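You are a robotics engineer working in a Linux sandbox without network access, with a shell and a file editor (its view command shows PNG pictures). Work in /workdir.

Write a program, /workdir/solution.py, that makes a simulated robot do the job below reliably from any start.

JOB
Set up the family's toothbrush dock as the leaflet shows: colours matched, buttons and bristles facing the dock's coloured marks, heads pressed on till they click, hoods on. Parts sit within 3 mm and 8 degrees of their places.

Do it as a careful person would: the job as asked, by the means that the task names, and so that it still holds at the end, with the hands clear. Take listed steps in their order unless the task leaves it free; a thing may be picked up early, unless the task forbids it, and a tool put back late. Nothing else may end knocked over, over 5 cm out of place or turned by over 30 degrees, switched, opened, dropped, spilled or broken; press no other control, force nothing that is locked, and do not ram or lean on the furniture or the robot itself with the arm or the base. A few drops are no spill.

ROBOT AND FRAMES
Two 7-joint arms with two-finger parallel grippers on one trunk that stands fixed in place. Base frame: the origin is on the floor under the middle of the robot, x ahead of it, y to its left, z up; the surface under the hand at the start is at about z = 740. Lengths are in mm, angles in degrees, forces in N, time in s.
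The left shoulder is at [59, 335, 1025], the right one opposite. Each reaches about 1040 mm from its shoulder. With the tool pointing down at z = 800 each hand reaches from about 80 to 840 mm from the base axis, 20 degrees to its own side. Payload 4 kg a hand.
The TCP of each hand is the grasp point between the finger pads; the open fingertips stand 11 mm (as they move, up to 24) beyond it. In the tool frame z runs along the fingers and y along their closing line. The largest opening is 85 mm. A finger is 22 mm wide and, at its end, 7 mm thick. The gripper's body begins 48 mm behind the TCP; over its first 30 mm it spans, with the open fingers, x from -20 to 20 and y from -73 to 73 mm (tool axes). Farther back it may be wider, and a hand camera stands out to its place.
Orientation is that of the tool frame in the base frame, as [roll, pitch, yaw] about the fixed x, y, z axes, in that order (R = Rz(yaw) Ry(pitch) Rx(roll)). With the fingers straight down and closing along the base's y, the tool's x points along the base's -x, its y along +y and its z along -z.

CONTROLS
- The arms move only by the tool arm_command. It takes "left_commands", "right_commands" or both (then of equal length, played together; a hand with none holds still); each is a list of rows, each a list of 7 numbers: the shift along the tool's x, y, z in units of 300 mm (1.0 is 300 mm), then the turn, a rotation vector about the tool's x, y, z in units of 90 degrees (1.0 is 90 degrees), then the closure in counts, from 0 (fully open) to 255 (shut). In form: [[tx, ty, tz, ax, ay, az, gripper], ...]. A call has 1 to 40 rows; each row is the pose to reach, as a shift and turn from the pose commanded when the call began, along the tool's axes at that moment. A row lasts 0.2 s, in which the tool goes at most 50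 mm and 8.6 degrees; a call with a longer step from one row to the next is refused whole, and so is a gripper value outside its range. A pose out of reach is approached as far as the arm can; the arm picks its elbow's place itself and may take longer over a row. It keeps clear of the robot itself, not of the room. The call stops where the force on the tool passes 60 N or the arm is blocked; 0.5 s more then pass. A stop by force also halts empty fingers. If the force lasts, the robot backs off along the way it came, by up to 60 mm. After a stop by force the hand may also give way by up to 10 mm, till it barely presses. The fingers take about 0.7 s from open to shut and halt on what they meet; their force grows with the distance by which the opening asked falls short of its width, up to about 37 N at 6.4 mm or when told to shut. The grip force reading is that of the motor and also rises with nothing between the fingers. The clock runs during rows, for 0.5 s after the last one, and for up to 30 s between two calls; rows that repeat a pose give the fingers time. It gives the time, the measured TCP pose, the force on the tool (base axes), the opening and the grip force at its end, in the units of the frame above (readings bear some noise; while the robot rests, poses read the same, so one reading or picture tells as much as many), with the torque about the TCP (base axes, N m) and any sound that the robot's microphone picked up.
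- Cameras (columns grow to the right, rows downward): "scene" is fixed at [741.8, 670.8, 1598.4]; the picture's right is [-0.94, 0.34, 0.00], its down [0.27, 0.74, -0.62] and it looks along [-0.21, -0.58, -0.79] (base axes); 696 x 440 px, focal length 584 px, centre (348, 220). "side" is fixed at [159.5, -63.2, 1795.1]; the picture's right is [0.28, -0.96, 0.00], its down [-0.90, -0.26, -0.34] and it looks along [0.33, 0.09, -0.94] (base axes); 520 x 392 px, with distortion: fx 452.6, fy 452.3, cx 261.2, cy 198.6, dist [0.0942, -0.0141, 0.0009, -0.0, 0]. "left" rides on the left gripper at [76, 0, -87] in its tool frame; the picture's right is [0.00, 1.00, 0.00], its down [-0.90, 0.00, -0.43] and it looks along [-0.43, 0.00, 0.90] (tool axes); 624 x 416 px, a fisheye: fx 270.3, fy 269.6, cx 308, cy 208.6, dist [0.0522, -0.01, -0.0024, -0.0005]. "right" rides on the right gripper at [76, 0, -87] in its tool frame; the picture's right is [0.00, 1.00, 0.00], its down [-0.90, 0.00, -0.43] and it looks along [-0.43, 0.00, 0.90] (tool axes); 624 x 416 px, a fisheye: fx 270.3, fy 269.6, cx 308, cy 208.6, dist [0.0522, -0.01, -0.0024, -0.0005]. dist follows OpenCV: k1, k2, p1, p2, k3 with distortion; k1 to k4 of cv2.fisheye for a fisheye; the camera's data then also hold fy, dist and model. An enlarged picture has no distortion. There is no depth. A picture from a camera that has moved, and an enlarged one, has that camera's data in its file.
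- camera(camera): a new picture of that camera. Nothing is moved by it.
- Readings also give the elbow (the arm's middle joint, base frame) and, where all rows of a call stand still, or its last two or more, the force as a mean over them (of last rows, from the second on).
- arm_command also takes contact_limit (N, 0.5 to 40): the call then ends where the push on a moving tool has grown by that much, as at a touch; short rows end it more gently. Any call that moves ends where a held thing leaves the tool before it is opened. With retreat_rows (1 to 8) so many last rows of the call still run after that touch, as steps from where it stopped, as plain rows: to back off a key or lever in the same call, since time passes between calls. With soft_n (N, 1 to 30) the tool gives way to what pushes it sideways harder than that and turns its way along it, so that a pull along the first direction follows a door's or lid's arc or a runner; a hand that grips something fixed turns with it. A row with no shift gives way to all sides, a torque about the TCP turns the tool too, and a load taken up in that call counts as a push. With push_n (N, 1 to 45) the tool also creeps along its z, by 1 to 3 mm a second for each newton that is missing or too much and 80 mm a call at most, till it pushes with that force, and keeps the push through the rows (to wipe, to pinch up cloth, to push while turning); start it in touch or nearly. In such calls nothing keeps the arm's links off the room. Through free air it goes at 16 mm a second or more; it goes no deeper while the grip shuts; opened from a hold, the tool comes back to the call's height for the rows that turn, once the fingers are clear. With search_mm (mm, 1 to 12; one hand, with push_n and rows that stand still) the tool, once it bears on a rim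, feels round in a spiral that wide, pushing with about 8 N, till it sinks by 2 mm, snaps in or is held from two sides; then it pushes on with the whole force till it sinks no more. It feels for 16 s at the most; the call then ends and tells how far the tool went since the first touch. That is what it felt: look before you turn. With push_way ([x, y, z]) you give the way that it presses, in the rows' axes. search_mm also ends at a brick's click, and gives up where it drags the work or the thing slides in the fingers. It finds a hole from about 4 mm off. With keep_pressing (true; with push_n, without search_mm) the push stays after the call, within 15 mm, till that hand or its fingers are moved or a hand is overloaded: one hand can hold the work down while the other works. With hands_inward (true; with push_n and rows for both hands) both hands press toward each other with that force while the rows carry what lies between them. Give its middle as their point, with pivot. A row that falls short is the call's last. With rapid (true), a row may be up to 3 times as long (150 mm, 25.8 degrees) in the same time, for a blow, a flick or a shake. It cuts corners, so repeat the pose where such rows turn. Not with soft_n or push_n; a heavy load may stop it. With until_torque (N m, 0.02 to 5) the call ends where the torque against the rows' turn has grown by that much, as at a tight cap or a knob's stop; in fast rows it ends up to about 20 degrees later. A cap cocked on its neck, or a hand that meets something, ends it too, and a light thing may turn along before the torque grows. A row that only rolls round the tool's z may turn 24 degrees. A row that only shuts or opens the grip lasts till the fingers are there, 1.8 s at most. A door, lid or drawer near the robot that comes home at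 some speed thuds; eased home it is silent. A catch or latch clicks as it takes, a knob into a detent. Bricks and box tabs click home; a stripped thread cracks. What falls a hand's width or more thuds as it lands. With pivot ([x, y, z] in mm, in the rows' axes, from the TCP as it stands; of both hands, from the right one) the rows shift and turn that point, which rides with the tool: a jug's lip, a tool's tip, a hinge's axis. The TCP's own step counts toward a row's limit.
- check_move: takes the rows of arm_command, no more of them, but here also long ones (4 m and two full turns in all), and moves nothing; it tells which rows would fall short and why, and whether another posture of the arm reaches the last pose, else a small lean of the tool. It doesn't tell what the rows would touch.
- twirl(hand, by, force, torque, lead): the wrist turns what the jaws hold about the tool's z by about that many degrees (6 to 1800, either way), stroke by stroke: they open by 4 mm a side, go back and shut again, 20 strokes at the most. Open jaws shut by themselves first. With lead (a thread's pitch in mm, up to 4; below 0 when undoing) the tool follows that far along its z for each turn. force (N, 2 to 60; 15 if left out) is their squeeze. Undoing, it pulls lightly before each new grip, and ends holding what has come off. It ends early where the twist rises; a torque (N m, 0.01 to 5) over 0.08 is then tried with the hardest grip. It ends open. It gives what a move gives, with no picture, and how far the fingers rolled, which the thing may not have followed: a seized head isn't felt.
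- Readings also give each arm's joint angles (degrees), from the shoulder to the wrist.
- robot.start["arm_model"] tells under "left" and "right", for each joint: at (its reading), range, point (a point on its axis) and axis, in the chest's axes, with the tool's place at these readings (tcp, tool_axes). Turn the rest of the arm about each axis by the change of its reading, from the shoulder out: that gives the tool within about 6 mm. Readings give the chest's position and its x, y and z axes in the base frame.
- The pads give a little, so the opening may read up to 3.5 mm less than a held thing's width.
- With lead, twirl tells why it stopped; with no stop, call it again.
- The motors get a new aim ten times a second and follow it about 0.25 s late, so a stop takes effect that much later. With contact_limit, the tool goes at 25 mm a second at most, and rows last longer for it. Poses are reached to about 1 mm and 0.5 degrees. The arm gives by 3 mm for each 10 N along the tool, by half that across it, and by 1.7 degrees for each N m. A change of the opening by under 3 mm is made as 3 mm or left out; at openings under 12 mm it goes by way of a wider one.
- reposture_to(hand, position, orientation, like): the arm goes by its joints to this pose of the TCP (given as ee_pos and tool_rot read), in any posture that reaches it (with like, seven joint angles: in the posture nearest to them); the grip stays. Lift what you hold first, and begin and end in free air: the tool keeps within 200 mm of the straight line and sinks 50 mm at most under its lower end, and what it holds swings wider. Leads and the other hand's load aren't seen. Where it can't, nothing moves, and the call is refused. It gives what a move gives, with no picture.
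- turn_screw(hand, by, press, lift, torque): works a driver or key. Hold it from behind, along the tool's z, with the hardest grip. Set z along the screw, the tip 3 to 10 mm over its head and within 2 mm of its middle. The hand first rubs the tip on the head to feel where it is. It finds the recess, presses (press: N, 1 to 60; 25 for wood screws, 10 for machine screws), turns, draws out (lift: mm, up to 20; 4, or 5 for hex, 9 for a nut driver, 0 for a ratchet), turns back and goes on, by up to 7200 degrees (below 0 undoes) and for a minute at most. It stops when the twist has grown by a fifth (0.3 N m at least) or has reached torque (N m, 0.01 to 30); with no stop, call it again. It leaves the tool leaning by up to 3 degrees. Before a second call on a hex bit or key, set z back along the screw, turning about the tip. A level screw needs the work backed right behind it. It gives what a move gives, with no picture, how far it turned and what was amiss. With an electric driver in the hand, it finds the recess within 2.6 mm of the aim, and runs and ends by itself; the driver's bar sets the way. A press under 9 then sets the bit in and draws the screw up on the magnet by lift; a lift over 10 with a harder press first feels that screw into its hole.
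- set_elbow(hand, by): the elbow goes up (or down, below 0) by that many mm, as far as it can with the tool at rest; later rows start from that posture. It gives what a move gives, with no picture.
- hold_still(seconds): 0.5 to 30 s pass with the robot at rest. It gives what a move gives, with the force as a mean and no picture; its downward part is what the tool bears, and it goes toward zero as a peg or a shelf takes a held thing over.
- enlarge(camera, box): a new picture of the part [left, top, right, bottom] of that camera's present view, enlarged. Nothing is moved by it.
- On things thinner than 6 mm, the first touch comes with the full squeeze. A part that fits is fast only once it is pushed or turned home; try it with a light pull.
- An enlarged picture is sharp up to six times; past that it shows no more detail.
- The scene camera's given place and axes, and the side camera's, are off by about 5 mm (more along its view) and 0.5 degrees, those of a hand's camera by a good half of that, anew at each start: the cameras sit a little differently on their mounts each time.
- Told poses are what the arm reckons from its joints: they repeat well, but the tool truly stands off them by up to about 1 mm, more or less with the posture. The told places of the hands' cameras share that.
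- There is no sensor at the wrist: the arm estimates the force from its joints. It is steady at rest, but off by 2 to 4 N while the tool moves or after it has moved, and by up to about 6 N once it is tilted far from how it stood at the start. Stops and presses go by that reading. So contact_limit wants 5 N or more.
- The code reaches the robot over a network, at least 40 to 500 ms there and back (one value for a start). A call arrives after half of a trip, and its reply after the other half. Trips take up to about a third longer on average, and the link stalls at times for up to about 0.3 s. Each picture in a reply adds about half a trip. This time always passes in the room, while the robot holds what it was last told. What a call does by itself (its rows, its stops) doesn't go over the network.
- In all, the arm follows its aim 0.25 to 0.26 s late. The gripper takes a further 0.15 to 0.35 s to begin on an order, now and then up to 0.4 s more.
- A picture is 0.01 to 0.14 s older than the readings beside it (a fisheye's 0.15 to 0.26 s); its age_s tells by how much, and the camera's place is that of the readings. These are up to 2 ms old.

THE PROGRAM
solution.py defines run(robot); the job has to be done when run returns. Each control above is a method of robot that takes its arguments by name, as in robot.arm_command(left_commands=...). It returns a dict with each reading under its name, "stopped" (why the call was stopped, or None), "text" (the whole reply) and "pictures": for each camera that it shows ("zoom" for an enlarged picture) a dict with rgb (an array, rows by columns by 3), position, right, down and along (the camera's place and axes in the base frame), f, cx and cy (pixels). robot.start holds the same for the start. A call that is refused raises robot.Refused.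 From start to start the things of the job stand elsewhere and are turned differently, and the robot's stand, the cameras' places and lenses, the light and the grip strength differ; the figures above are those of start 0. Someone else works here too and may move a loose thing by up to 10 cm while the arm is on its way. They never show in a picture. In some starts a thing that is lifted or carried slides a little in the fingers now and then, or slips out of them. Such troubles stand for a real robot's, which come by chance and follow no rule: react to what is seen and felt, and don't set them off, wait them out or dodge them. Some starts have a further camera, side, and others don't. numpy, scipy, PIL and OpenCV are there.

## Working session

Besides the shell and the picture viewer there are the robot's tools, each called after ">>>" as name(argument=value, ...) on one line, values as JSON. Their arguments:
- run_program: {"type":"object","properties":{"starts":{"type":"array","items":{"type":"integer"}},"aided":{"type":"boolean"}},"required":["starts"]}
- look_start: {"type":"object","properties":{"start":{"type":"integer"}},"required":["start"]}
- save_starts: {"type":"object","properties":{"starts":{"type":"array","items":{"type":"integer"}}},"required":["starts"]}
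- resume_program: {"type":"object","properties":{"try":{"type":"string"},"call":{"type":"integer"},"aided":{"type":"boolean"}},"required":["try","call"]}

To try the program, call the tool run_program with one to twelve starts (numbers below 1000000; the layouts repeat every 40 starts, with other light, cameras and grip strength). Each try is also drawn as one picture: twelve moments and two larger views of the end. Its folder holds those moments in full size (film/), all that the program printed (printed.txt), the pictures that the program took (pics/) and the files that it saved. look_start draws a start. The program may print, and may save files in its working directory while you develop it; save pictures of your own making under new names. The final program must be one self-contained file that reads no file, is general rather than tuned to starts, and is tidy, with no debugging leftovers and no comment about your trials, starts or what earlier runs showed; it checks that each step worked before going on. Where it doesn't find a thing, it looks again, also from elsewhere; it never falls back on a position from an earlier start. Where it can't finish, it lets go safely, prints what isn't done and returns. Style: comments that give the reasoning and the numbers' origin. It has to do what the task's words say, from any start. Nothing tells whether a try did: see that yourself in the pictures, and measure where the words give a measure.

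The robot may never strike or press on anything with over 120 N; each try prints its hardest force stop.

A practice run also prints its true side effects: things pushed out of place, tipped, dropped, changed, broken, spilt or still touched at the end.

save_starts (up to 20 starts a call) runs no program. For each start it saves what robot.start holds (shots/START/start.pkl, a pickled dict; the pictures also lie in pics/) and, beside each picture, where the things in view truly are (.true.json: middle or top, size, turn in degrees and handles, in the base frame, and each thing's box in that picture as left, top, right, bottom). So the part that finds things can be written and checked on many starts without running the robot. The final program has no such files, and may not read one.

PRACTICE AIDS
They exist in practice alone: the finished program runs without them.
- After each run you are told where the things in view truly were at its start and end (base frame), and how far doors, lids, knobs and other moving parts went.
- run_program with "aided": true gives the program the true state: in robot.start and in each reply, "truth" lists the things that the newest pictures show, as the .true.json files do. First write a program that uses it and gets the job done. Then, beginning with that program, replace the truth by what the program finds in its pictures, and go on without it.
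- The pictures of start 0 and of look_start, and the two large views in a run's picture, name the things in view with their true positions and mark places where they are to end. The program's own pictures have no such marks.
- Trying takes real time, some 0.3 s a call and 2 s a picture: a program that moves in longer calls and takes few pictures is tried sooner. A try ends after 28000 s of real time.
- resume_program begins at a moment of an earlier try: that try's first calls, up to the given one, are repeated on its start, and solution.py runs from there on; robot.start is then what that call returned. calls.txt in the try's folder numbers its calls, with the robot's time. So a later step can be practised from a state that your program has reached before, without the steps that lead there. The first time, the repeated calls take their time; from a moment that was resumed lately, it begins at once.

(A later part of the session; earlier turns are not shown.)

View /tmp/m.png

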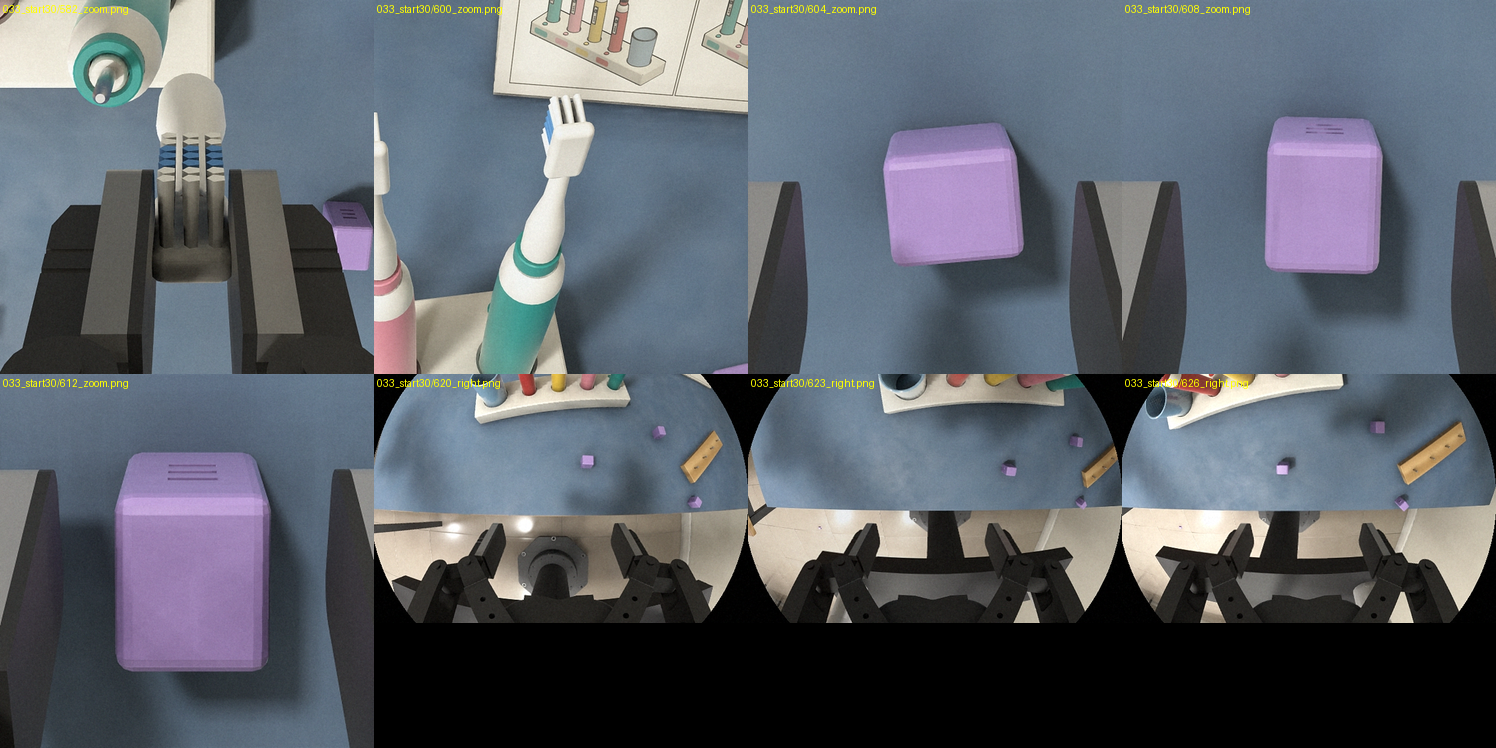

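```bash
cd /workdir; P=runs/033_start30/pics; for f in 620_right 623_right 626_right; do cut -c1-200 $P/$f.json; echo; done; cat dev/src/40_arm.py | sed -n 1,260p
```

```text
{"position": [384.8, -33.3, 1040.0], "right": [0.0017, -1.0, 0.0013], "down": [-0.9967, -0.0019, -0.0806], "along": [0.0806, -0.0012, -0.9967], "f": 270.3, "cx": 308.0, "cy": 208.6, "fy": 269.6, "dist

{"position": [550.8, 62.7, 1039.6], "right": [0.0037, -1.0, 0.0031], "down": [-0.9008, -0.002, 0.4341], "along": [-0.4341, -0.0044, -0.9008], "f": 270.3, "cx": 308.0, "cy": 208.6, "fy": 269.6, "dist":

{"position": [550.7, -128.8, 1038.7], "right": [-0.0039, -1.0, 0.0006], "down": [-0.9008, 0.0038, 0.4341], "along": [-0.4341, 0.0011, -0.9008], "f": 270.3, "cx": 308.0, "cy": 208.6, "fy": 269.6, "dist

# ---------------------------------------------------------------------------------------------
# One arm with its gripper and camera
# ---------------------------------------------------------------------------------------------

UPPER_ARM, FOREARM, WRIST_TO_TCP = 421.0, 314.6, 309.5  # from robot.start["arm_model"]
CAMERA = pose((76, 0, -87), spin([0, -25.45, 0]) @ spin([0, 0, 90]))  # in the tool frame
PARK = np.array([400.0, 480.0, 1030.0])  # the left hand's; the right one's is its mirror image


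class Setback(Exception):
    """A step didn't work out; the job looks at things again and tries anew."""


def beyond(value, limit, scale):
    return (max(value - limit, 0) / scale) ** 2


def attitude(T):
    """The azimuth and tilt that tool_axes takes, for a tool that closes about level."""
    azimuth = np.degrees(np.arctan2(T[0, 1], -T[1, 1]))
    return azimuth, np.degrees(np.arctan2(T[:3, 2] @ spin([0, 0, azimuth])[:, 0], -T[2, 2]))


class Arm:
    def __init__(self, robot, side):
        self.robot, self.side, self.sign = robot, side, 1 if side == "left" else -1
        self.shoulder = np.array([60, 330 * self.sign, robot.start["chest position"][2]])
        self.park = pose(PARK * (1, self.sign, 1), tool_axes(0, 0))
        self.eye = Eye()
        self.lens = View(robot.start["pictures"][side], self.eye)
        # The told camera and the told tool differ by a slowly changing shift of about 1 mm. All
        # poses here go by the camera, since it does the measuring.
        self.shift = np.zeros(3)
        self.read(robot.start)
        self.shift = (self.lens.told @ inverse(CAMERA))[:3, 3] - self.pose[:3, 3]
        self.commanded = self.reading
        self.asked_opening = self.opening
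        self.load = self.held = None  # the thing in the fingers, and its pose in the tool frame
        self.shunned = []  # poses that proved out of reach or otherwise bad

    def read(self, reply):
        axes = Rotation.from_euler("xyz", reply[self.side + "_tool_rot"], degrees=True).as_matrix()
        self.reading = pose(reply[self.side + "_ee_pos"], axes)
        self.opening = reply[self.side + "_grip_width"]
        self.joints = np.array(reply[self.side + "_joint angles"])
        self.force = np.array(reply[self.side + "_wrist_force"])

    @property
    def pose(self):
        return shifted(self.reading, self.shift)

    @property
    def aim(self):
        """The pose last commanded, from which the next rows count."""
        return shifted(self.commanded, self.shift)

    def wrist(self, T):
        return T[:3, 3] - WRIST_TO_TCP * T[:3, 2] - self.shoulder

    def strain(self, T):
        """0 for an easy pose, growing as joints near their ends, inf out of reach (elbow up)."""
        wrist = self.wrist(T)
        span = np.linalg.norm(wrist)
        other_arm = np.linspace(self.shoulder[:2], PARK[:2] * (1, self.sign), 4) * (1, -1)  # when parked
        room = min(np.linalg.norm(p[:2] - other_arm, axis=1).min() for p in (T[:3, 3], wrist + self.shoulder))
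        if not 290 < span < 725 or room < 240 or wrist[0] < 60:
            return np.inf
        if any(np.abs(T[:3, 3] - S[:3, 3]).max() < 20 and gap(T, S)[1] < 12 for S in self.shunned):
            return np.inf
        out = wrist / span
        normal = unit(np.cross(UP, out))
        along = (UPPER_ARM ** 2 - FOREARM ** 2 + span ** 2) / (2 * span)
        elbow = along * out + np.sqrt(UPPER_ARM ** 2 - along ** 2) * np.cross(out, normal)
        forearm = (wrist - elbow) / FOREARM
        hinge = unit(np.cross(forearm, T[:3, 2]))
        rise, twist, bend, roll = np.degrees(np.arccos(np.clip(
            [elbow @ np.cross(normal, UP) / UPPER_ARM, hinge @ normal, forearm @ T[:3, 2], -hinge @ T[:3, 1]],
            -1, 1)))
        if bend > 114 or twist > 130 or roll > 168:  # the wrist's joints end at 117 and 175
            return np.inf
        return (beyond(span, 640, 40) + beyond(380, span, 45) + beyond(bend, 98, 8) + beyond(35, bend, 12)
                + beyond(twist, 70, 25) + beyond(roll, 115, 25) + beyond(rise, 80, 12) + beyond(330, room, 60))

    def rows(self, poses, opening):
        closure = int(round(np.interp(opening, (0, 18.5, 52, 85), (255, 200, 100, 0))))  # the gripper's counts
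        rows, turn = [], np.zeros(3)
        for T in poses:
            step = inverse(self.aim) @ T
            short = spin_vector(step[:3, :3])
            # Past a half turn the same rotation vector has to go on growing, not flip over.
            turn = min(short, short - 360 * unit(short), key=lambda v, last=turn: np.linalg.norm(v - last))
            rows.append([*(step[:3, 3] / 300).tolist(), *(turn / 90).tolist(), closure])
        return {self.side + "_commands": rows}

    def can_follow(self, path):
        keep = np.unique(np.linspace(0, len(path) - 1, 40).round().astype(int))
        try:
            reply = self.robot.check_move(**self.rows([path[i] for i in keep], self.asked_opening))
        except self.robot.Refused:
            return False
        return "fall short" not in reply["text"]

    def move(self, path, step=45.0, rest=2, **options):
        """Goes through the poses. Returns the last reply, whose "stopped" tells of an early end."""
        poses = [self.aim]
        for T in path:
            start, (distance, angle) = poses[-1], gap(poses[-1], T)
            count = int(max(distance / step, angle / 6.5)) + 1
            poses += [between(start, T, (i + 1) / count) for i in range(count)]
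        poses = poses[1:] + poses[-1:] * rest
        while poses:
            # Rotation vectors wrap at a half turn, so one call stays well short of that.
            count = len(list(itertools.takewhile(lambda T: gap(self.aim, T)[1] < 120, poses[:40])))
            part, poses = poses[:count], poses[count:]
            before = self.aim
            reply = self.robot.arm_command(**self.rows(part, self.asked_opening), **options)
            self.read(reply)
            distance, angle = gap(part[-1], self.pose)
            if options and distance > 1.2 and not reply["stopped"]:
                trust = 0.0  # the tool is held back by what it presses on, and the command stands
            elif reply["stopped"] or distance > 2.5 or angle > 1.5 or gap(before, part[-1])[0] > 150:
                trust = 1.0
            else:
                trust = 0.35  # the tool lands some 0.3 mm off its aim, anew each time
            self.commanded = shifted(between(part[-1], self.pose, trust), -self.shift)
            if reply["stopped"] or (poses and (distance > 25 or angle > 8)):
                break
        return reply

    def go(self, path, step=45.0):
        """A move through free air, which has to arrive."""
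        reply = self.move(path, step)
        if not reply["stopped"] and 3 < gap(self.pose, path[-1])[0] < 25:  # the arm may lag, or its aim have drifted
            reply = self.move(path[-1:], step)
        self.check_load()
        distance, angle = gap(self.pose, path[-1])
        if reply["stopped"] or distance > 4 or angle > 2.5:
            self.shunned.append(path[-1])
            raise Setback(f"the {self.side} hand didn't get where it was sent")

    def feel(self, path, limit=7.0, step=3.0):
        """A slow move that ends at a touch. The force reading wanders by 4 N, hence the limit."""
        reply = self.move(path, step=step, rest=1, contact_limit=limit)
        self.ease()
        return reply

    def press(self, force):
        """Pushes down, harder step by step, till there is a click. Returns whether there was one."""
        start, unloaded = self.pose, self.force[2]
        for _ in range(14):
            missing = force - (self.force[2] - unloaded)
            drift = self.pose[:3, 3] - start[:3, 3]
            if missing < 0 or drift[2] < -16:  # nothing has further than that to go
                break
            # The arm pushes with up to 3.3 N for each mm. It yields sideways too, which is steered out.
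            step = -drift * (1, 1, 0) - np.clip(missing / 3.3, 2, 6) * UP
            reply = self.move([shifted(self.aim, step)], step=4, rest=1, contact_limit=28)
            if reply["stopped"] or reply.get("heard"):
                break
        self.ease()
        return bool(reply.get("heard"))

    def ease(self):
        """Takes the push off, so that the tool doesn't lunge when it comes free."""
        if gap(self.pose, self.aim)[0] > 1.2:
            self.move([self.pose], step=12)

    def grip(self, opening):
        self.asked_opening = float(np.clip(opening, 0, 85))
        self.move([], rest=4)

    def raise_elbow(self):
        """The elbow drifts aside from move to move, and then the wrist's joints run out sooner."""
        if abs(self.joints[2]) > 25:
            with contextlib.suppress(self.robot.Refused):
                self.read(self.robot.set_elbow(hand=self.side, by=200))
                self.commanded = self.reading

    def reposture(self):
        """Brings the elbow up and bends the wrist the usual way, with the tool ending where it is."""
        angles = Rotation.from_matrix(self.reading[:3, :3]).as_euler("xyz", degrees=True)
        self.read(self.robot.reposture_to(hand=self.side, position=self.reading[:3, 3].tolist(),
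                                          orientation=angles.tolist(), like=[0, 5, 0, 90, 0, 60, 0]))
        self.commanded = self.reading

    def check_load(self):
        """The fingers are asked to shut further than their load lets them, so a loss shows."""
        if self.load and self.opening < self.load.gripped_at - 2.5:
            thing, self.load = self.load, None
            thing.lose(self.pose @ self.held)
            raise Setback(f"the {thing} slipped out of the fingers")

    def view_of(self, picture):
        tool = told_pose(picture) @ inverse(CAMERA)
        self.shift += 0.4 * (tool[:3, 3] - self.pose[:3, 3])
        return View(picture, self.eye, [(finger_shape(self.opening) + HAND_BODY[:1], tool)])

    def look(self):
        return self.view_of(self.robot.camera(camera=self.side)["pictures"][self.side])

    def zoom(self, points, border):
        """An enlarged picture that shows the points with `border` mm round them."""
        camera = self.pose @ CAMERA @ self.eye.mount
        pixels = self.lens.pixels(np.reshape(points, (-1, 3)), camera)
        nearest = np.linalg.norm(np.reshape(points, (-1, 3)) - camera[:3, 3], axis=1).min()
        size = np.array(self.lens.rgb.shape[1::-1])
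        half = np.clip(np.ptp(pixels, axis=0).max() / 2 + border * self.lens.focal[0] / nearest, 40, 170)
        middle = np.clip((pixels.min(axis=0) + pixels.max(axis=0)) / 2, half, size - half)
        box = [int(v) for v in (*(middle - half), *(middle + half))]
        return self.view_of(self.robot.enlarge(camera=self.side, box=box)["pictures"]["zoom"])
```

```bash
cd /workdir; cat dev/debug.py
```

```text
# ======== debug hooks (dev builds only) ========
import pickle, time, traceback, os
np.set_printoptions(precision=1, suppress=True, linewidth=220)
_LOG = open('log.txt', 'w'); _N = [0]; _T0 = time.time(); _CALLS = [0]; _LAST = [None]; _SEEN = {}
def log(*a): print(*a, file=_LOG, flush=True)
def _s(T): return '(%.1f %.1f %.1f y%.1f l%.1f)' % (*T[:3, 3], bearing_of(T[:, 2]) if 30 < lean_of(T) < 150 else yaw_of(T), lean_of(T))
def _t(T): return '(%.1f %.1f %.1f az%.0f t%.0f)' % (*T[:3, 3], *attitude(T))
def _draw(view, shape, T, blockers, label):
    l = Outline(shape, T, view, blockers, count=150); k = 400 / max(view.rgb.shape[:2])
    im = np.zeros((400, 400, 3), np.uint8); r = cv2.resize(view.rgb, None, fx=k, fy=k, interpolation=cv2.INTER_AREA); im[:r.shape[0], :r.shape[1]] = r[:400, :400]
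    if len(l.points):
        w = max(0.5 * l.scale, 2.5); m, q = l.edges(view, w)
        for p, mm, qq in zip(l.pixels, m, q):
            cv2.circle(im, tuple(np.int32(np.round(((p + .5) * k - .5) * 16))), 12, (0, 255, 0) if qq > 0.4 and abs(mm) < 0.6 * w else (255, 0, 0), -1, cv2.LINE_AA, 4)
    cv2.putText(im, label, (3, 393), 0, 0.45, (255, 255, 0), 1, cv2.LINE_AA)
    return im
_fit = fit
_sh = lambda s: [(p.corners, p.paint, p.facing) for p in s]
def fit(shape, guess, views, spread, blockers=(), **k):
    r = _fit(shape, guess, views, spread, blockers, **k); _N[0] += 1
    who = [f.name for f in traceback.extract_stack() if not f.name.startswith('<') and f.name not in ('fit_at_rest', 'g', 'likeliest')][-2]
    log(f'    fit{_N[0]} {who} {_s(guess)}>{_s(r.pose)} s={r.support:.2f} e={r.evidence:.0f}')
    for i, v in enumerate(views[-3:]):
        cv2.imwrite(f'f{_N[0]:03d}_{i}.jpg', _draw(v, shape, r.pose, blockers, f'{_N[0]} {who} {r.support:.2f}')[..., ::-1], [1, 80])
    pickle.dump(dict(who=who, shape=_sh(shape), guess=guess, pose=r.pose, support=r.support, spread=spread, k={a: b for a, b in k.items() if a != 'eye'},
                     blockers=[(_sh(s), T) for s, T in blockers if len(s) < 6],
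                     views=[dict(n=v.n, told=v.told, mount=v.eye.mount, tint=v.eye.table_tint, blockers=[(_sh(s), T) for s, T in v.blockers]) for v in views]), _PK); _PK.flush()
    return r
_PK = open('fits.pkl', 'wb')
_vi = View.__init__
def _vinit(self, picture, *a, **k):
    _vi(self, picture, *a, **k); self.n = tuple(picture['position']) + (picture['f'], picture['cx'], picture['cy'])
View.__init__ = _vinit
def _wrap(cls, name, before=None, after=None):
    f = getattr(cls, name)
    def g(self, *a, **k):
        if before:
            t = before(self, *a, **k)
            if t: log(t)
        r = f(self, *a, **k)
        if after:
            t = after(self, r, *a, **k)
            if t: log(t)
        return r
    setattr(cls, name, g)
def _after_move(s, r, path, *a, **k):
    who = [f.name for f in traceback.extract_stack() if f.name not in ('g', 'go', 'feel', 'travel', '_after_move', '_dropping', 'ease')][-1]
    e = (s.pose[:3, 3] - path[-1][:3, 3]) if len(path) else ''
    return f'      #{_CALLS[0]} {s.side[0]} {who} {_t(s.pose)} e{e} w{s.opening} F{s.force} J{s.joints.round().astype(int)}' + (f' STOP {r["stopped"].split(": ")[-1][:40]}' if r['stopped'] else '') + (f' HEARD {r["heard"]}' if r.get('heard') else '')
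def _dump(s):
    d = dict(arms=[(a.eye.mount, a.eye.table_tint, a.shift, a.commanded, a.asked_opening) for a in s.arms], table=np.packbits(s.room.table), colours=s.colours,
             fixed=[(b.pose, b.lost) for b in (s.dock, s.rack, s.leaflet)],
             parts=[(STEPS.index(p.kind), p.colour, p.pose, {k: v for k, v in vars(p).items() if isinstance(v, (bool, float, int, type(None), np.floating)) and k != 'colour'}) for p in s.parts])
    pickle.dump(d, open(f'state{_CALLS[0]:04d}.pkl', 'wb'))
def _restore(s, d):
    for a, v in zip(s.arms, d['arms']): a.eye.mount, a.eye.table_tint, a.shift, _, a.asked_opening = v
    s.room.set_table(np.unpackbits(d['table'])[:GRID[..., 0].size].reshape(GRID.shape[:2]) > 0); s.colours = d['colours']
    s.dock, s.rack, s.leaflet = [Body(n, sh, v[0]) for n, sh, v in zip(('dock', 'rack', 'leaflet'), (DOCK, RACK, LEAFLET), d['fixed'])]
    s.dock.lost, s.rack.lost = d['fixed'][0][1], d['fixed'][1][1]
    s.parts = []
    for k, c, T, more in d['parts']:
        s.parts.append(Part(STEPS[k], c, T)); vars(s.parts[-1]).update(more)
    s.room.bodies = [s.dock, s.leaflet, s.rack, *s.parts]
_wrap(Arm, 'move', after=_after_move)
_wrap(Arm, 'raise_elbow', before=lambda s: abs(s.joints[2]) > 25 and f'      elbow {s.side} J{s.joints.round().astype(int)}')
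_wrap(Arm, 'can_follow', after=lambda s, r, *a: None if r else f'   check failed {s.side}: {_LAST[0]["text"].split("fall short")[-1][:12]} {_LAST[0]["text"].split("(",1)[-1][:130]}')
_wrap(Job, 'advance', before=lambda s: _dump(s) if s.colours and not any(a.load for a in s.arms) else None)
_wrap(Job, 'fill', before=lambda s, k, x: f'FILL {k.name} {x} call {_CALLS[0]} real {time.time()-_T0:.0f}')
_wrap(Job, 'find', before=lambda s, b: f'FIND {b} {_s(b.pose)} call {_CALLS[0]} real {time.time()-_T0:.0f}', after=lambda s, r, b: f'  FOUND {b} lost={b.lost} {_s(b.pose)}')
_wrap(Job, 'suspects', after=lambda s, r, *a: f'  suspects {[(round(float(o),2), p.round().tolist()) for o, p in r]} lost: {[str(b) for b in s.room.bodies if b.lost]}')
_wrap(Job, 'turn_in_place', before=lambda s, p, a: f'  TURN {p} {p.socket} by {a:.1f} call {_CALLS[0]}')
_wrap(Job, 'take', before=lambda s, p: f'  TAKE {p.part} {_s(p.part.pose)} {p.arm.side} face {np.array(p.face)} tilt {p.tilt} open {p.opening} cost {p.cost:.1f} goal {_s(p.goal)}')
_wrap(Job, 'calibrate', after=lambda s, r, a, d: f'  MOUNT {a.side} {len(r)} views {a.eye.mount[:3,3]} {10 * spin_vector(a.eye.mount[:3,:3])} dock {_s(s.dock.pose)}')
_wrap(Job, 'put', before=lambda s, a, x, g: f'  PUT call {_CALLS[0]}')
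_wrap(Job, 'check', before=lambda s, p: f'CHECK {p} {p.socket} call {_CALLS[0]}')
_wrap(Job, 'see_on_seat', after=lambda s, r, p: f'   off {None if r is None else round(r, 1)} {_s(inverse(s.seat_of(p.kind, p.socket)) @ p.pose)}')
_wrap(Job, 'fetch', before=lambda s, p, t: f'  DRAG {p} lost={p.lost} n{len(t)} {t.mean(0)} {np.ptp(t, axis=0)} call {_CALLS[0]}')
_wrap(Job, 'set_down', before=lambda s, a, g: f'  SETDOWN {_s(g)} call {_CALLS[0]}')
for _n in 'measure_socket', 'measure_stack': _wrap(Job, _n, after=lambda s, r, *a: f'   seat {_s(r)}')
_wrap(Job, 'take_stock', after=lambda s, r, *a: 'PARTS ' + '; '.join(f'{p} {p.pose[:2,3].round().astype(int)}' + ' LOST' * p.lost for p in s.parts) + f' dock {_s(s.dock.pose)}')
_adv = Job.advance
def _advance(s):
    try: return _adv(s)
    except (ValueError, IndexError, cv2.error): log('!! ERROR', traceback.format_exc()); raise
Job.advance = _advance
_si = Setback.__init__
def _sinit(self, *a): _si(self, *a); log('!! SETBACK', *a, 'call', _CALLS[0])
Setback.__init__ = _sinit
_HELD = {}
def _truth(tr, r):
    things = tr['things'] if isinstance(tr, dict) else tr
    out = []; skip = None
    for arm in (_JOB[0].arms if _JOB else []):
        if arm.load and arm.side + '_ee_pos' in r:
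            T = pose(r[arm.side + '_ee_pos'], Rotation.from_euler('xyz', r[arm.side + '_tool_rot'], degrees=True).as_matrix())
            mid = apply(T @ arm.held, arm.load.corners); mid = (mid.min(0) + mid.max(0)) / 2
            same = [t for t in things if arm.load.kind.name in t['name'] and 'centre' in t and 'rack' not in t['name'] and np.linalg.norm(t['centre'] - mid) < 25]
            if same:
                skip = t = min(same, key=lambda t: np.linalg.norm(t['centre'] - mid)); loc = apply(inverse(T), t['centre'])
                key = arm.side, id(arm.load), arm.load.gripped_at, arm.load.pose.tobytes(); old = _HELD.setdefault(key, loc)
                if np.linalg.norm(loc - old) > 2.2:
                    _HELD[key] = loc; log(f'!! SLID {arm.load} by {T[:3,:3] @ (loc - old)} tool {loc - old} t{t["tilt"]} call {_CALLS[0]}')
    for t in things:
        if t is skip: continue
        c = np.array(t.get('centre', t.get('top', [0, 0, 0]))); key = (*c, t.get('yaw') or 0, t.get('tilt') or 0); old = _SEEN.setdefault(t['name'], [])
        if not any(np.abs(np.subtract(o[:3], c)).max() < 2.5 and abs(wrap(o[3] - key[3])) < 3 and abs(o[4] - key[4]) < 3 for o in old):
            old.append(key); out.append(f"{t['name'].replace('toothbrush ', '').replace('collar ', '')} {c.astype(int)} y{key[3]:.0f} t{key[4]}")
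    if out: log('        truth', '; '.join(out))
class _Proxy:
    def __init__(s, r): s._r = r; s.start = r.start; s.Refused = r.Refused
    def __getattr__(s, n):
        def call(**k):
            _CALLS[0] += 1
            try: r = getattr(s._r, n)(**k)
            except Exception as e: log('!! REFUSED', n, e); _LAST[0] = dict(text=str(e)); raise
            _LAST[0] = r
            if r.get('truth'): _truth(r['truth'], r)
            return r
        return call
_RESUME = None; _HOOK = None; _JOB = []
def run(robot):
    try:
        proxy = _Proxy(robot)
        if _RESUME:
            proxy.start = dict(robot.start); proxy.start['pictures'] = {s: robot.camera(camera=s)['pictures'][s] for s in ('left', 'right')}
        job = Job(proxy)
        if _RESUME: _restore(job, pickle.loads(_RESUME))
        _JOB.append(job)
        if _HOOK: _HOOK(job)
        else: job.work(); job.withdraw(); job.report()
    except Exception: log(traceback.format_exc()); print(traceback.format_exc()[-300:])
    log('END calls', _CALLS[0], 'real', round(time.time() - _T0))
```

```bash
cd /workdir; cat > solution.py <<'E'
import numpy as np
def show(r):
    for t in (r.get('truth') or []) if not isinstance(r.get('truth'), dict) else r['truth']['things']:
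        if 'hood' in t['name']: print('  ', t['name'], t.get('centre'), t.get('yaw'), t.get('tilt'))
def run(robot):
    print(robot.start['text'][:1500]); show(robot.start)
    for c in ('right', 'scene'):
        r = robot.camera(camera=c); show(r)
    r = robot.enlarge(camera='right', box=[208, 150, 408, 350]); show(r)
E
sed -n 555,566p runs/033_start30/calls.txt
```

```text
555 1065.1 s arm_command
556 1067.2 s arm_command
557 1067.5 s enlarge
558 1069.7 s arm_command
559 1070.8 s arm_command
560 1071.0 s check_move
561 1079.8 s arm_command
562 1081.6 s arm_command
563 1082.4 s check_move
564 1085.3 s arm_command
565 1085.6 s camera
566 1086.5 s check_move
```

>>> resume_program(try="033_start30", call=561, aided=true)

```text
start 30: the program ran to its end; ended at 1081 s after 3 calls; force stops 0; side effects: dock hood0 is still touched; picture: runs/034_start30/film.png
truly, at the start (base frame, mm): toothbrush dock middle [635.0, -19.0, 757.0], turned 98.0 degrees; rinsing beaker middle [675.0, -475.0, 780.0], turned 127.0 degrees; teal toothbrush handle middle [776.0, 268.0, 825.0], turned -99.0 degrees; teal collar ring middle [445.0, -133.0, 744.0], turned 120.0 degrees; bristle hood middle [643.0, -272.0, 754.0], turned 13.0 degrees; pink toothbrush handle middle [658.0, 279.0, 825.0], turned -106.0 degrees; pink collar ring middle [419.0, 40.0, 744.0], turned 43.0 degrees; bristle hood middle [399.0, -339.0, 754.0], turned 141.0 degrees; yellow toothbrush handle middle [627.0, 195.0, 825.0], turned -15.0 degrees; yellow collar ring middle [496.0, 312.0, 744.0], turned 178.0 degrees; bristle hood middle [476.0, -85.0, 754.0], turned 178.0 degrees; red toothbrush handle middle [513.0, 155.0, 825.0], turned -77.0 degrees; red collar ring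 middle [529.0, -217.0, 744.0], turned -141.0 degrees; bristle hood middle [553.0, -255.0, 754.0], turned -85.0 degrees; toothbrush head middle [476.0, -350.0, 793.0], turned -53.0 degrees; toothbrush head middle [506.0, -390.0, 793.0], turned -53.0 degrees
truly, at the end (base frame, mm): toothbrush dock middle [635.0, -19.0, 757.0], turned 98.0 degrees; rinsing beaker middle [619.0, 98.0, 802.0], turned 105.0 degrees; teal toothbrush handle middle [652.0, -152.0, 833.0], turned 100.0 degrees; teal collar ring middle [653.0, -152.0, 893.0], turned -37.0 degrees; bristle hood middle [535.0, -32.0, 944.0], turned -70.0 degrees; pink toothbrush handle middle [645.0, -92.0, 833.0], turned 98.0 degrees; pink collar ring middle [645.0, -92.0, 893.0], turned 79.0 degrees; bristle hood middle [399.0, -339.0, 754.0], turned 141.0 degrees; yellow toothbrush handle middle [637.0, -34.0, 833.0], turned 97.0 degrees; yellow collar ring middle [637.0, -33.0, 893.0], turned 53.0 degrees; bristle hood middle [475.0, -86.0, 754.0], turned 178.0 degrees; red toothbrush handle middle [629.0, 26.0, 833.0], turned 97.0 degrees; red collar ring middle [629.0, 26.0, 893.0], turned -43.0 degrees; bristle hood middle [553.0, -255.0, 754.0], turned -85.0 degrees; toothbrush head middle [655.0, -152.0, 935.0], turned 97.0 degrees; toothbrush head middle [648.0, -92.0, 936.0], turned 98.0 degrees
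t: 1079.8
left_ee_pos: [399.9, 479.8, 1029.4]
left_tool_rot: [179.9, 0.1, -0.1]
left_wrist_force: [0.0, -2.1, -0.4]
left_moment: [0.29, 0.03, -0.08]
left_grip_width: 85.2
left_grip_force: 0.0
left_joint angles: [-24.0, 10.2, 0.0, 98.4, 0.0, 71.6, 24.2]
left_elbow: [126.1, 364.9, 1439.0]
right_ee_pos: [529.3, -34.2, 964.9]
right_tool_rot: [-179.9, -19.9, 20.2]
right_wrist_force: [0.3, -0.6, -1.3]
right_moment: [0.25, 0.18, -0.07]
right_grip_width: 17.6
right_grip_force: 21.0
right_joint angles: [23.0, 26.0, -17.2, 93.4, 19.2, 43.7, -28.9]
right_elbow: [231.1, -263.9, 1404.0]
right joints allow a turn about the tool's z of: [210.0, -240.0]
chest position: [-0.0, -0.1, 1024.8]
chest axes: [[1.0, 0.0, 0.0], [0.0, 1.0, 0.0], [0.0, 0.0, 1.0]]
   bristle hood [534.0, -33.0, 944.0] -70.0 0
   bristle hood [399.0, -339.0, 754.0] 141.0 0
   bristle hood [475.0, -86.0, 754.0] 178.0 0
   bristle hood [553.0, -255.0, 754.0] -85.0 0
   bristle hood [535.0, -32.0, 944.0] -70.0 0
   bristle hood [399.0, -339.0, 754.0] 141.0 0
   bristle hood [475.0, -86.0, 754.0] 178.0 0
   bristle hood [553.0, -255.0, 754.0] -85.0 0
   bristle hood [535.0, -32.0, 944.0] -70.0 0
   bristle hood [399.0, -339.0, 754.0] 141.0 0
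   bristle hood [475.0, -86.0, 754.0] 178.0 0
   bristle hood [553.0, -255.0, 754.0] -85.0 0
   bristle hood [535.0, -32.0, 944.0] -70.0 0
   bristle hood [399.0, -339.0, 754.0] 141.0 0
   bristle hood [475.0, -86.0, 754.0] 178.0 0
   bristle hood [553.0, -255.0, 754.0] -85.0 0
```

```bash
cd /workdir; cp bak/solution_033.py solution.py; sed -n 1,200p dev/src/50_plan.py
```

```text
# ---------------------------------------------------------------------------------------------
# The things, the room they make up, and planning in it
# ---------------------------------------------------------------------------------------------

# grip_z:   height of the grip on the part; the pads reach at most `grip_depth` lower. That keeps
#           them off a handle's button and, with a ring, off the table.
# faces:    (azimuth of the hand, y of the grip's middle, width) for a part that isn't round.
# width:    of a round part. squeeze: how far the asked opening falls short of the width.
# period:   the turn about its axis after which it fits the same; 0 if any turn does.
# twist:    how far it may be seen turned from its seat. Later steps turn a handle by up to 4 degrees.
# seat:     its foot when in place, from the socket's middle at table height.
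# entry:    how far above its seat it first meets what takes it.
# binds:    from this height above its seat on it is well in, and may grip what takes it.
# rests:    the ways other than upright in which it can lie, as the direction that is then down.
# patch:    length and width of the patch of paint that it shows when it lies.
Kind = collections.namedtuple(
    "Kind", "name height grip_z grip_depth faces width squeeze period twist seat entry binds rests patch")
BEAKERS = Kind("beaker", 80, 75, 13, None, 55.5, 4, 0, 0, (0, 0, 22), 12, 6, ((1, 0, -0.054),), (65, 50))
HANDLES = Kind("handle", 169, 117, 11, None, 26.5, 9, 360, 3, (0, 0, 9), 25, 18, ((1, 0, 0),), (124, 26))
RINGS = Kind("collar ring", 8, 6, 4.3, None, 17.2, 5, 0, 0, (0, 0, 148.8), 29, 5.5, ((1, 0, 0),), (15, 12))
HEADS = Kind("head", 74, 63, 9, ((90, 0.3, 12), (270, 0.3, 12), (0, -4.7, 15.2), (180, -4.7, 15.2)),
             None, 9, 360, 4, (0, 0, 158), 20, 15,
             ((0, 1, 0.07), (0, -1, -0.1), (1, -0.15, 0.015), (-1, -0.15, 0.015)), (74, 14))
HOODS = Kind("hood", 28, 17, 10, ((90, 0, 17.5), (270, 0, 17.5), (0, 0, 20.5), (180, 0, 20.5)),
             None, 4.5, 180, 5, (0, -4.8, 207), 25, 18, ((1, 0, 0), (0, 1, 0), (0, 0, 1)), (24, 19))
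STEPS = (BEAKERS, HANDLES, RINGS, HEADS, HOODS)
TILTS = (-38, -30, -15, 0, 10, 20, 30, 38, 46, 54, 62)  # beyond these the hand's body meets the table
AZIMUTHS = np.arange(0, 360, 15.0)


def shape_of(kind, colour):
    if kind in (HANDLES, RINGS):
        return (handle_shape if kind is HANDLES else ring_shape)(colour)
    return {BEAKERS: BEAKER, HEADS: HEAD, HOODS: HOOD}[kind]


def on_brush(kind):
    """Where a part of this kind sits, in the frame of its brush's handle."""
    return pose(np.subtract(kind.seat, HANDLES.seat))


def surface(shape, spacing):
    """Points all over a shape, about `spacing` apart."""
    points = np.vstack([piece.surface(spacing) for piece in solids(shape)])
    return points[np.unique((points / (0.6 * spacing)).round(), axis=0, return_index=True)[1]]


@functools.lru_cache(None)
def hand_points(opening):
    fingers = finger_shape(opening)
    corners = [piece.corners for piece in fingers]
    return np.vstack([*corners, surface(fingers[:4], 4), surface(fingers[4:], 7), surface(HAND_BODY, 11)])


class Body:
    """Something that stands in the room. When it is lost, its pose is where it was last seen."""

    def __init__(self, name, shape, T):
        self.name, self.shape, self.pose, self.lost, self.reliefs = name, shape, T, False, {}
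        self.paint = shape[0].paint
        self.corners = np.vstack([piece.corners for piece in shape])

    def __str__(self):
        return self.name

    def points(self):
        return surface(self.shape, 6)

    def relief(self, margin):
        """The cells that it covers when grown by `margin`, and the height of its top there."""
        key = margin, self.pose.tobytes()
        if key not in self.reliefs:
            corners = apply(self.pose, self.corners)[:, :2]
            cells = np.nonzero(((GRID > corners.min(0) - 2 * margin) & (GRID < corners.max(0) + 2 * margin)).all(-1))
            sky = self.pose[:3, 3] + 1e5 * UP
            floor = np.column_stack([GRID[cells], np.full(len(cells[0]), TABLE_Z)])
            back = inverse(self.pose)
            share = np.min([piece.entry(apply(back, sky), apply(back, floor), margin)
                            for piece in solids(self.shape)], axis=0)
            self.reliefs[key] = cells, sky[2] + share * (TABLE_Z - sky[2])
        return self.reliefs[key]

    def whereabouts(self, margin):
        """Like `relief`, for a thing that may have been moved by 100 mm."""
        half_x, half_y, height = self.corners.max(axis=0)
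        foot = TABLE_Z if self.lost else self.pose[2, 3]
        place = upright(self.pose[:3, 3], yaw_of(self.pose))
        return footprint(place, half_x + 100 + margin, half_y + 100 + margin), foot + height + margin

    def bears(self, other):
        """Whether that thing stands over this one's footprint."""
        return (np.abs(apply(inverse(self.pose), other.pose[:3, 3])[:2]) < self.corners[:, :2].max(0)).all()


class Part(Body):
    def __init__(self, kind, colour, T):
        super().__init__(f"{colour} {kind.name}" if colour else kind.name, shape_of(kind, colour), T)
        self.kind, self.colour = kind, colour
        self.socket = None  # its x on the dock once it is in place
        self.checked = False  # it has been seen to sit there
        self.doubts = 0  # looks in a row that didn't confirm that
        self.needs_press = False
        self.yaw_known = kind is not HANDLES
        self.gripped_at = None
        self.laid_at = []  # where it has been set down on its way

    def untried(self, plan):
        """Whether the plan sets it down in a new way. An old one has shown that it leads no further."""
        return all(distance > 30 or angle > 25 for distance, angle in (gap(plan.goal, T) for T in self.laid_at))

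    def lose(self, last_seen):
        self.lost, self.socket, self.pose = True, None, last_seen
        self.yaw_known = self.kind is not HANDLES

    @property
    def middle(self):
        return apply(self.pose, self.kind.height / 2 * UP)

    @property
    def standing(self):
        return lean_of(self.pose) < 30

    @property
    def lying(self):
        return 30 <= lean_of(self.pose) < 150

    @property
    def heading(self):
        return bearing_of(self.pose[:, 2 if self.lying else 0])

    def rested(self, axes, place):
        """Its pose when it is turned like that and rests with its middle over `place`."""
        middle = axes[:, 2] * self.kind.height / 2
        return pose(place - (*middle[:2], (self.corners @ axes[2]).min()), axes)

    def faces(self):
        faces = self.kind.faces or [(azimuth, 0, self.kind.width) for azimuth in AZIMUTHS]
        if self.lying:  # the fingers close level and across its length
            _, middle, width = faces[0 if abs(self.pose[2, 0]) < 0.7 else 2]
            return [(0, middle, width), (180, middle, width)]
        return faces

    def grip_point(self, face):
        """Where it is gripped, in its own frame. Upside down, that is as far from its other end."""
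        z = self.kind.grip_z if lean_of(self.pose) < 150 else self.kind.height - self.kind.grip_z
        return np.array([0, face[1], z])

    def grasp(self, face, tilt):
        """The tool pose that takes the part by this face."""
        point = apply(self.pose, self.grip_point(face))
        # The grip's point lies `depth` over the pads' lowest corner and as far within them as can be.
        depth = min(self.kind.grip_depth, point[2] - apply(self.pose, self.corners)[:, 2].min() - 1.7)
        sine, cosine = np.sin(np.radians(abs(tilt))), np.cos(np.radians(tilt))
        from_side = min(11, 0.5 * depth / max(sine, 1e-6))
        from_tip = (depth - from_side * sine) / cosine
        on_pad = np.sign(tilt) * (from_side - 11), 0, fingertip_z(face[2]) - from_tip
        axes = tool_axes(self.heading + face[0], tilt)
        return pose(point - axes @ on_pad, axes)


def cells_of(points):
    cells = ((points[..., :2] - GRID[0, 0]) / CELL).round().astype(int)
    return tuple(np.clip(cells, 0, np.array(GRID.shape[:2]) - 1).T)


def clearances(ground, T, points):
    world = apply(T, points)
    return world[:, 2] - ground[cells_of(world)]


def lift(ground, T, points):
    """How far a thing at T has to rise for its points to clear the ground."""
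    return -clearances(ground, T, points).min()


def upright_tilt(held):
    """The tilt of the tool at which a part that it holds like that stands upright."""
    return np.degrees(np.arctan2(held[0, 2], -held[2, 2]))


def usable(tilt):
    return TILTS[0] - 4 < tilt < TILTS[-1] + 4


class Plan(collections.namedtuple("Plan", "cost arm part face tilt opening held goal")):
    """A way to take a part: `held` is its pose in the tool frame, `goal` the pose that it is brought to."""

    @property
    def tool(self):
        return self.part.grasp(self.face, self.tilt)


def cheapest_first(plans):
    return sorted((plan for plan in plans if plan.cost < np.inf), key=lambda plan: plan.cost)


class Room:
    """Heights over the table's cells. Nothing overhangs, so from a free pose the way up is free."""
```

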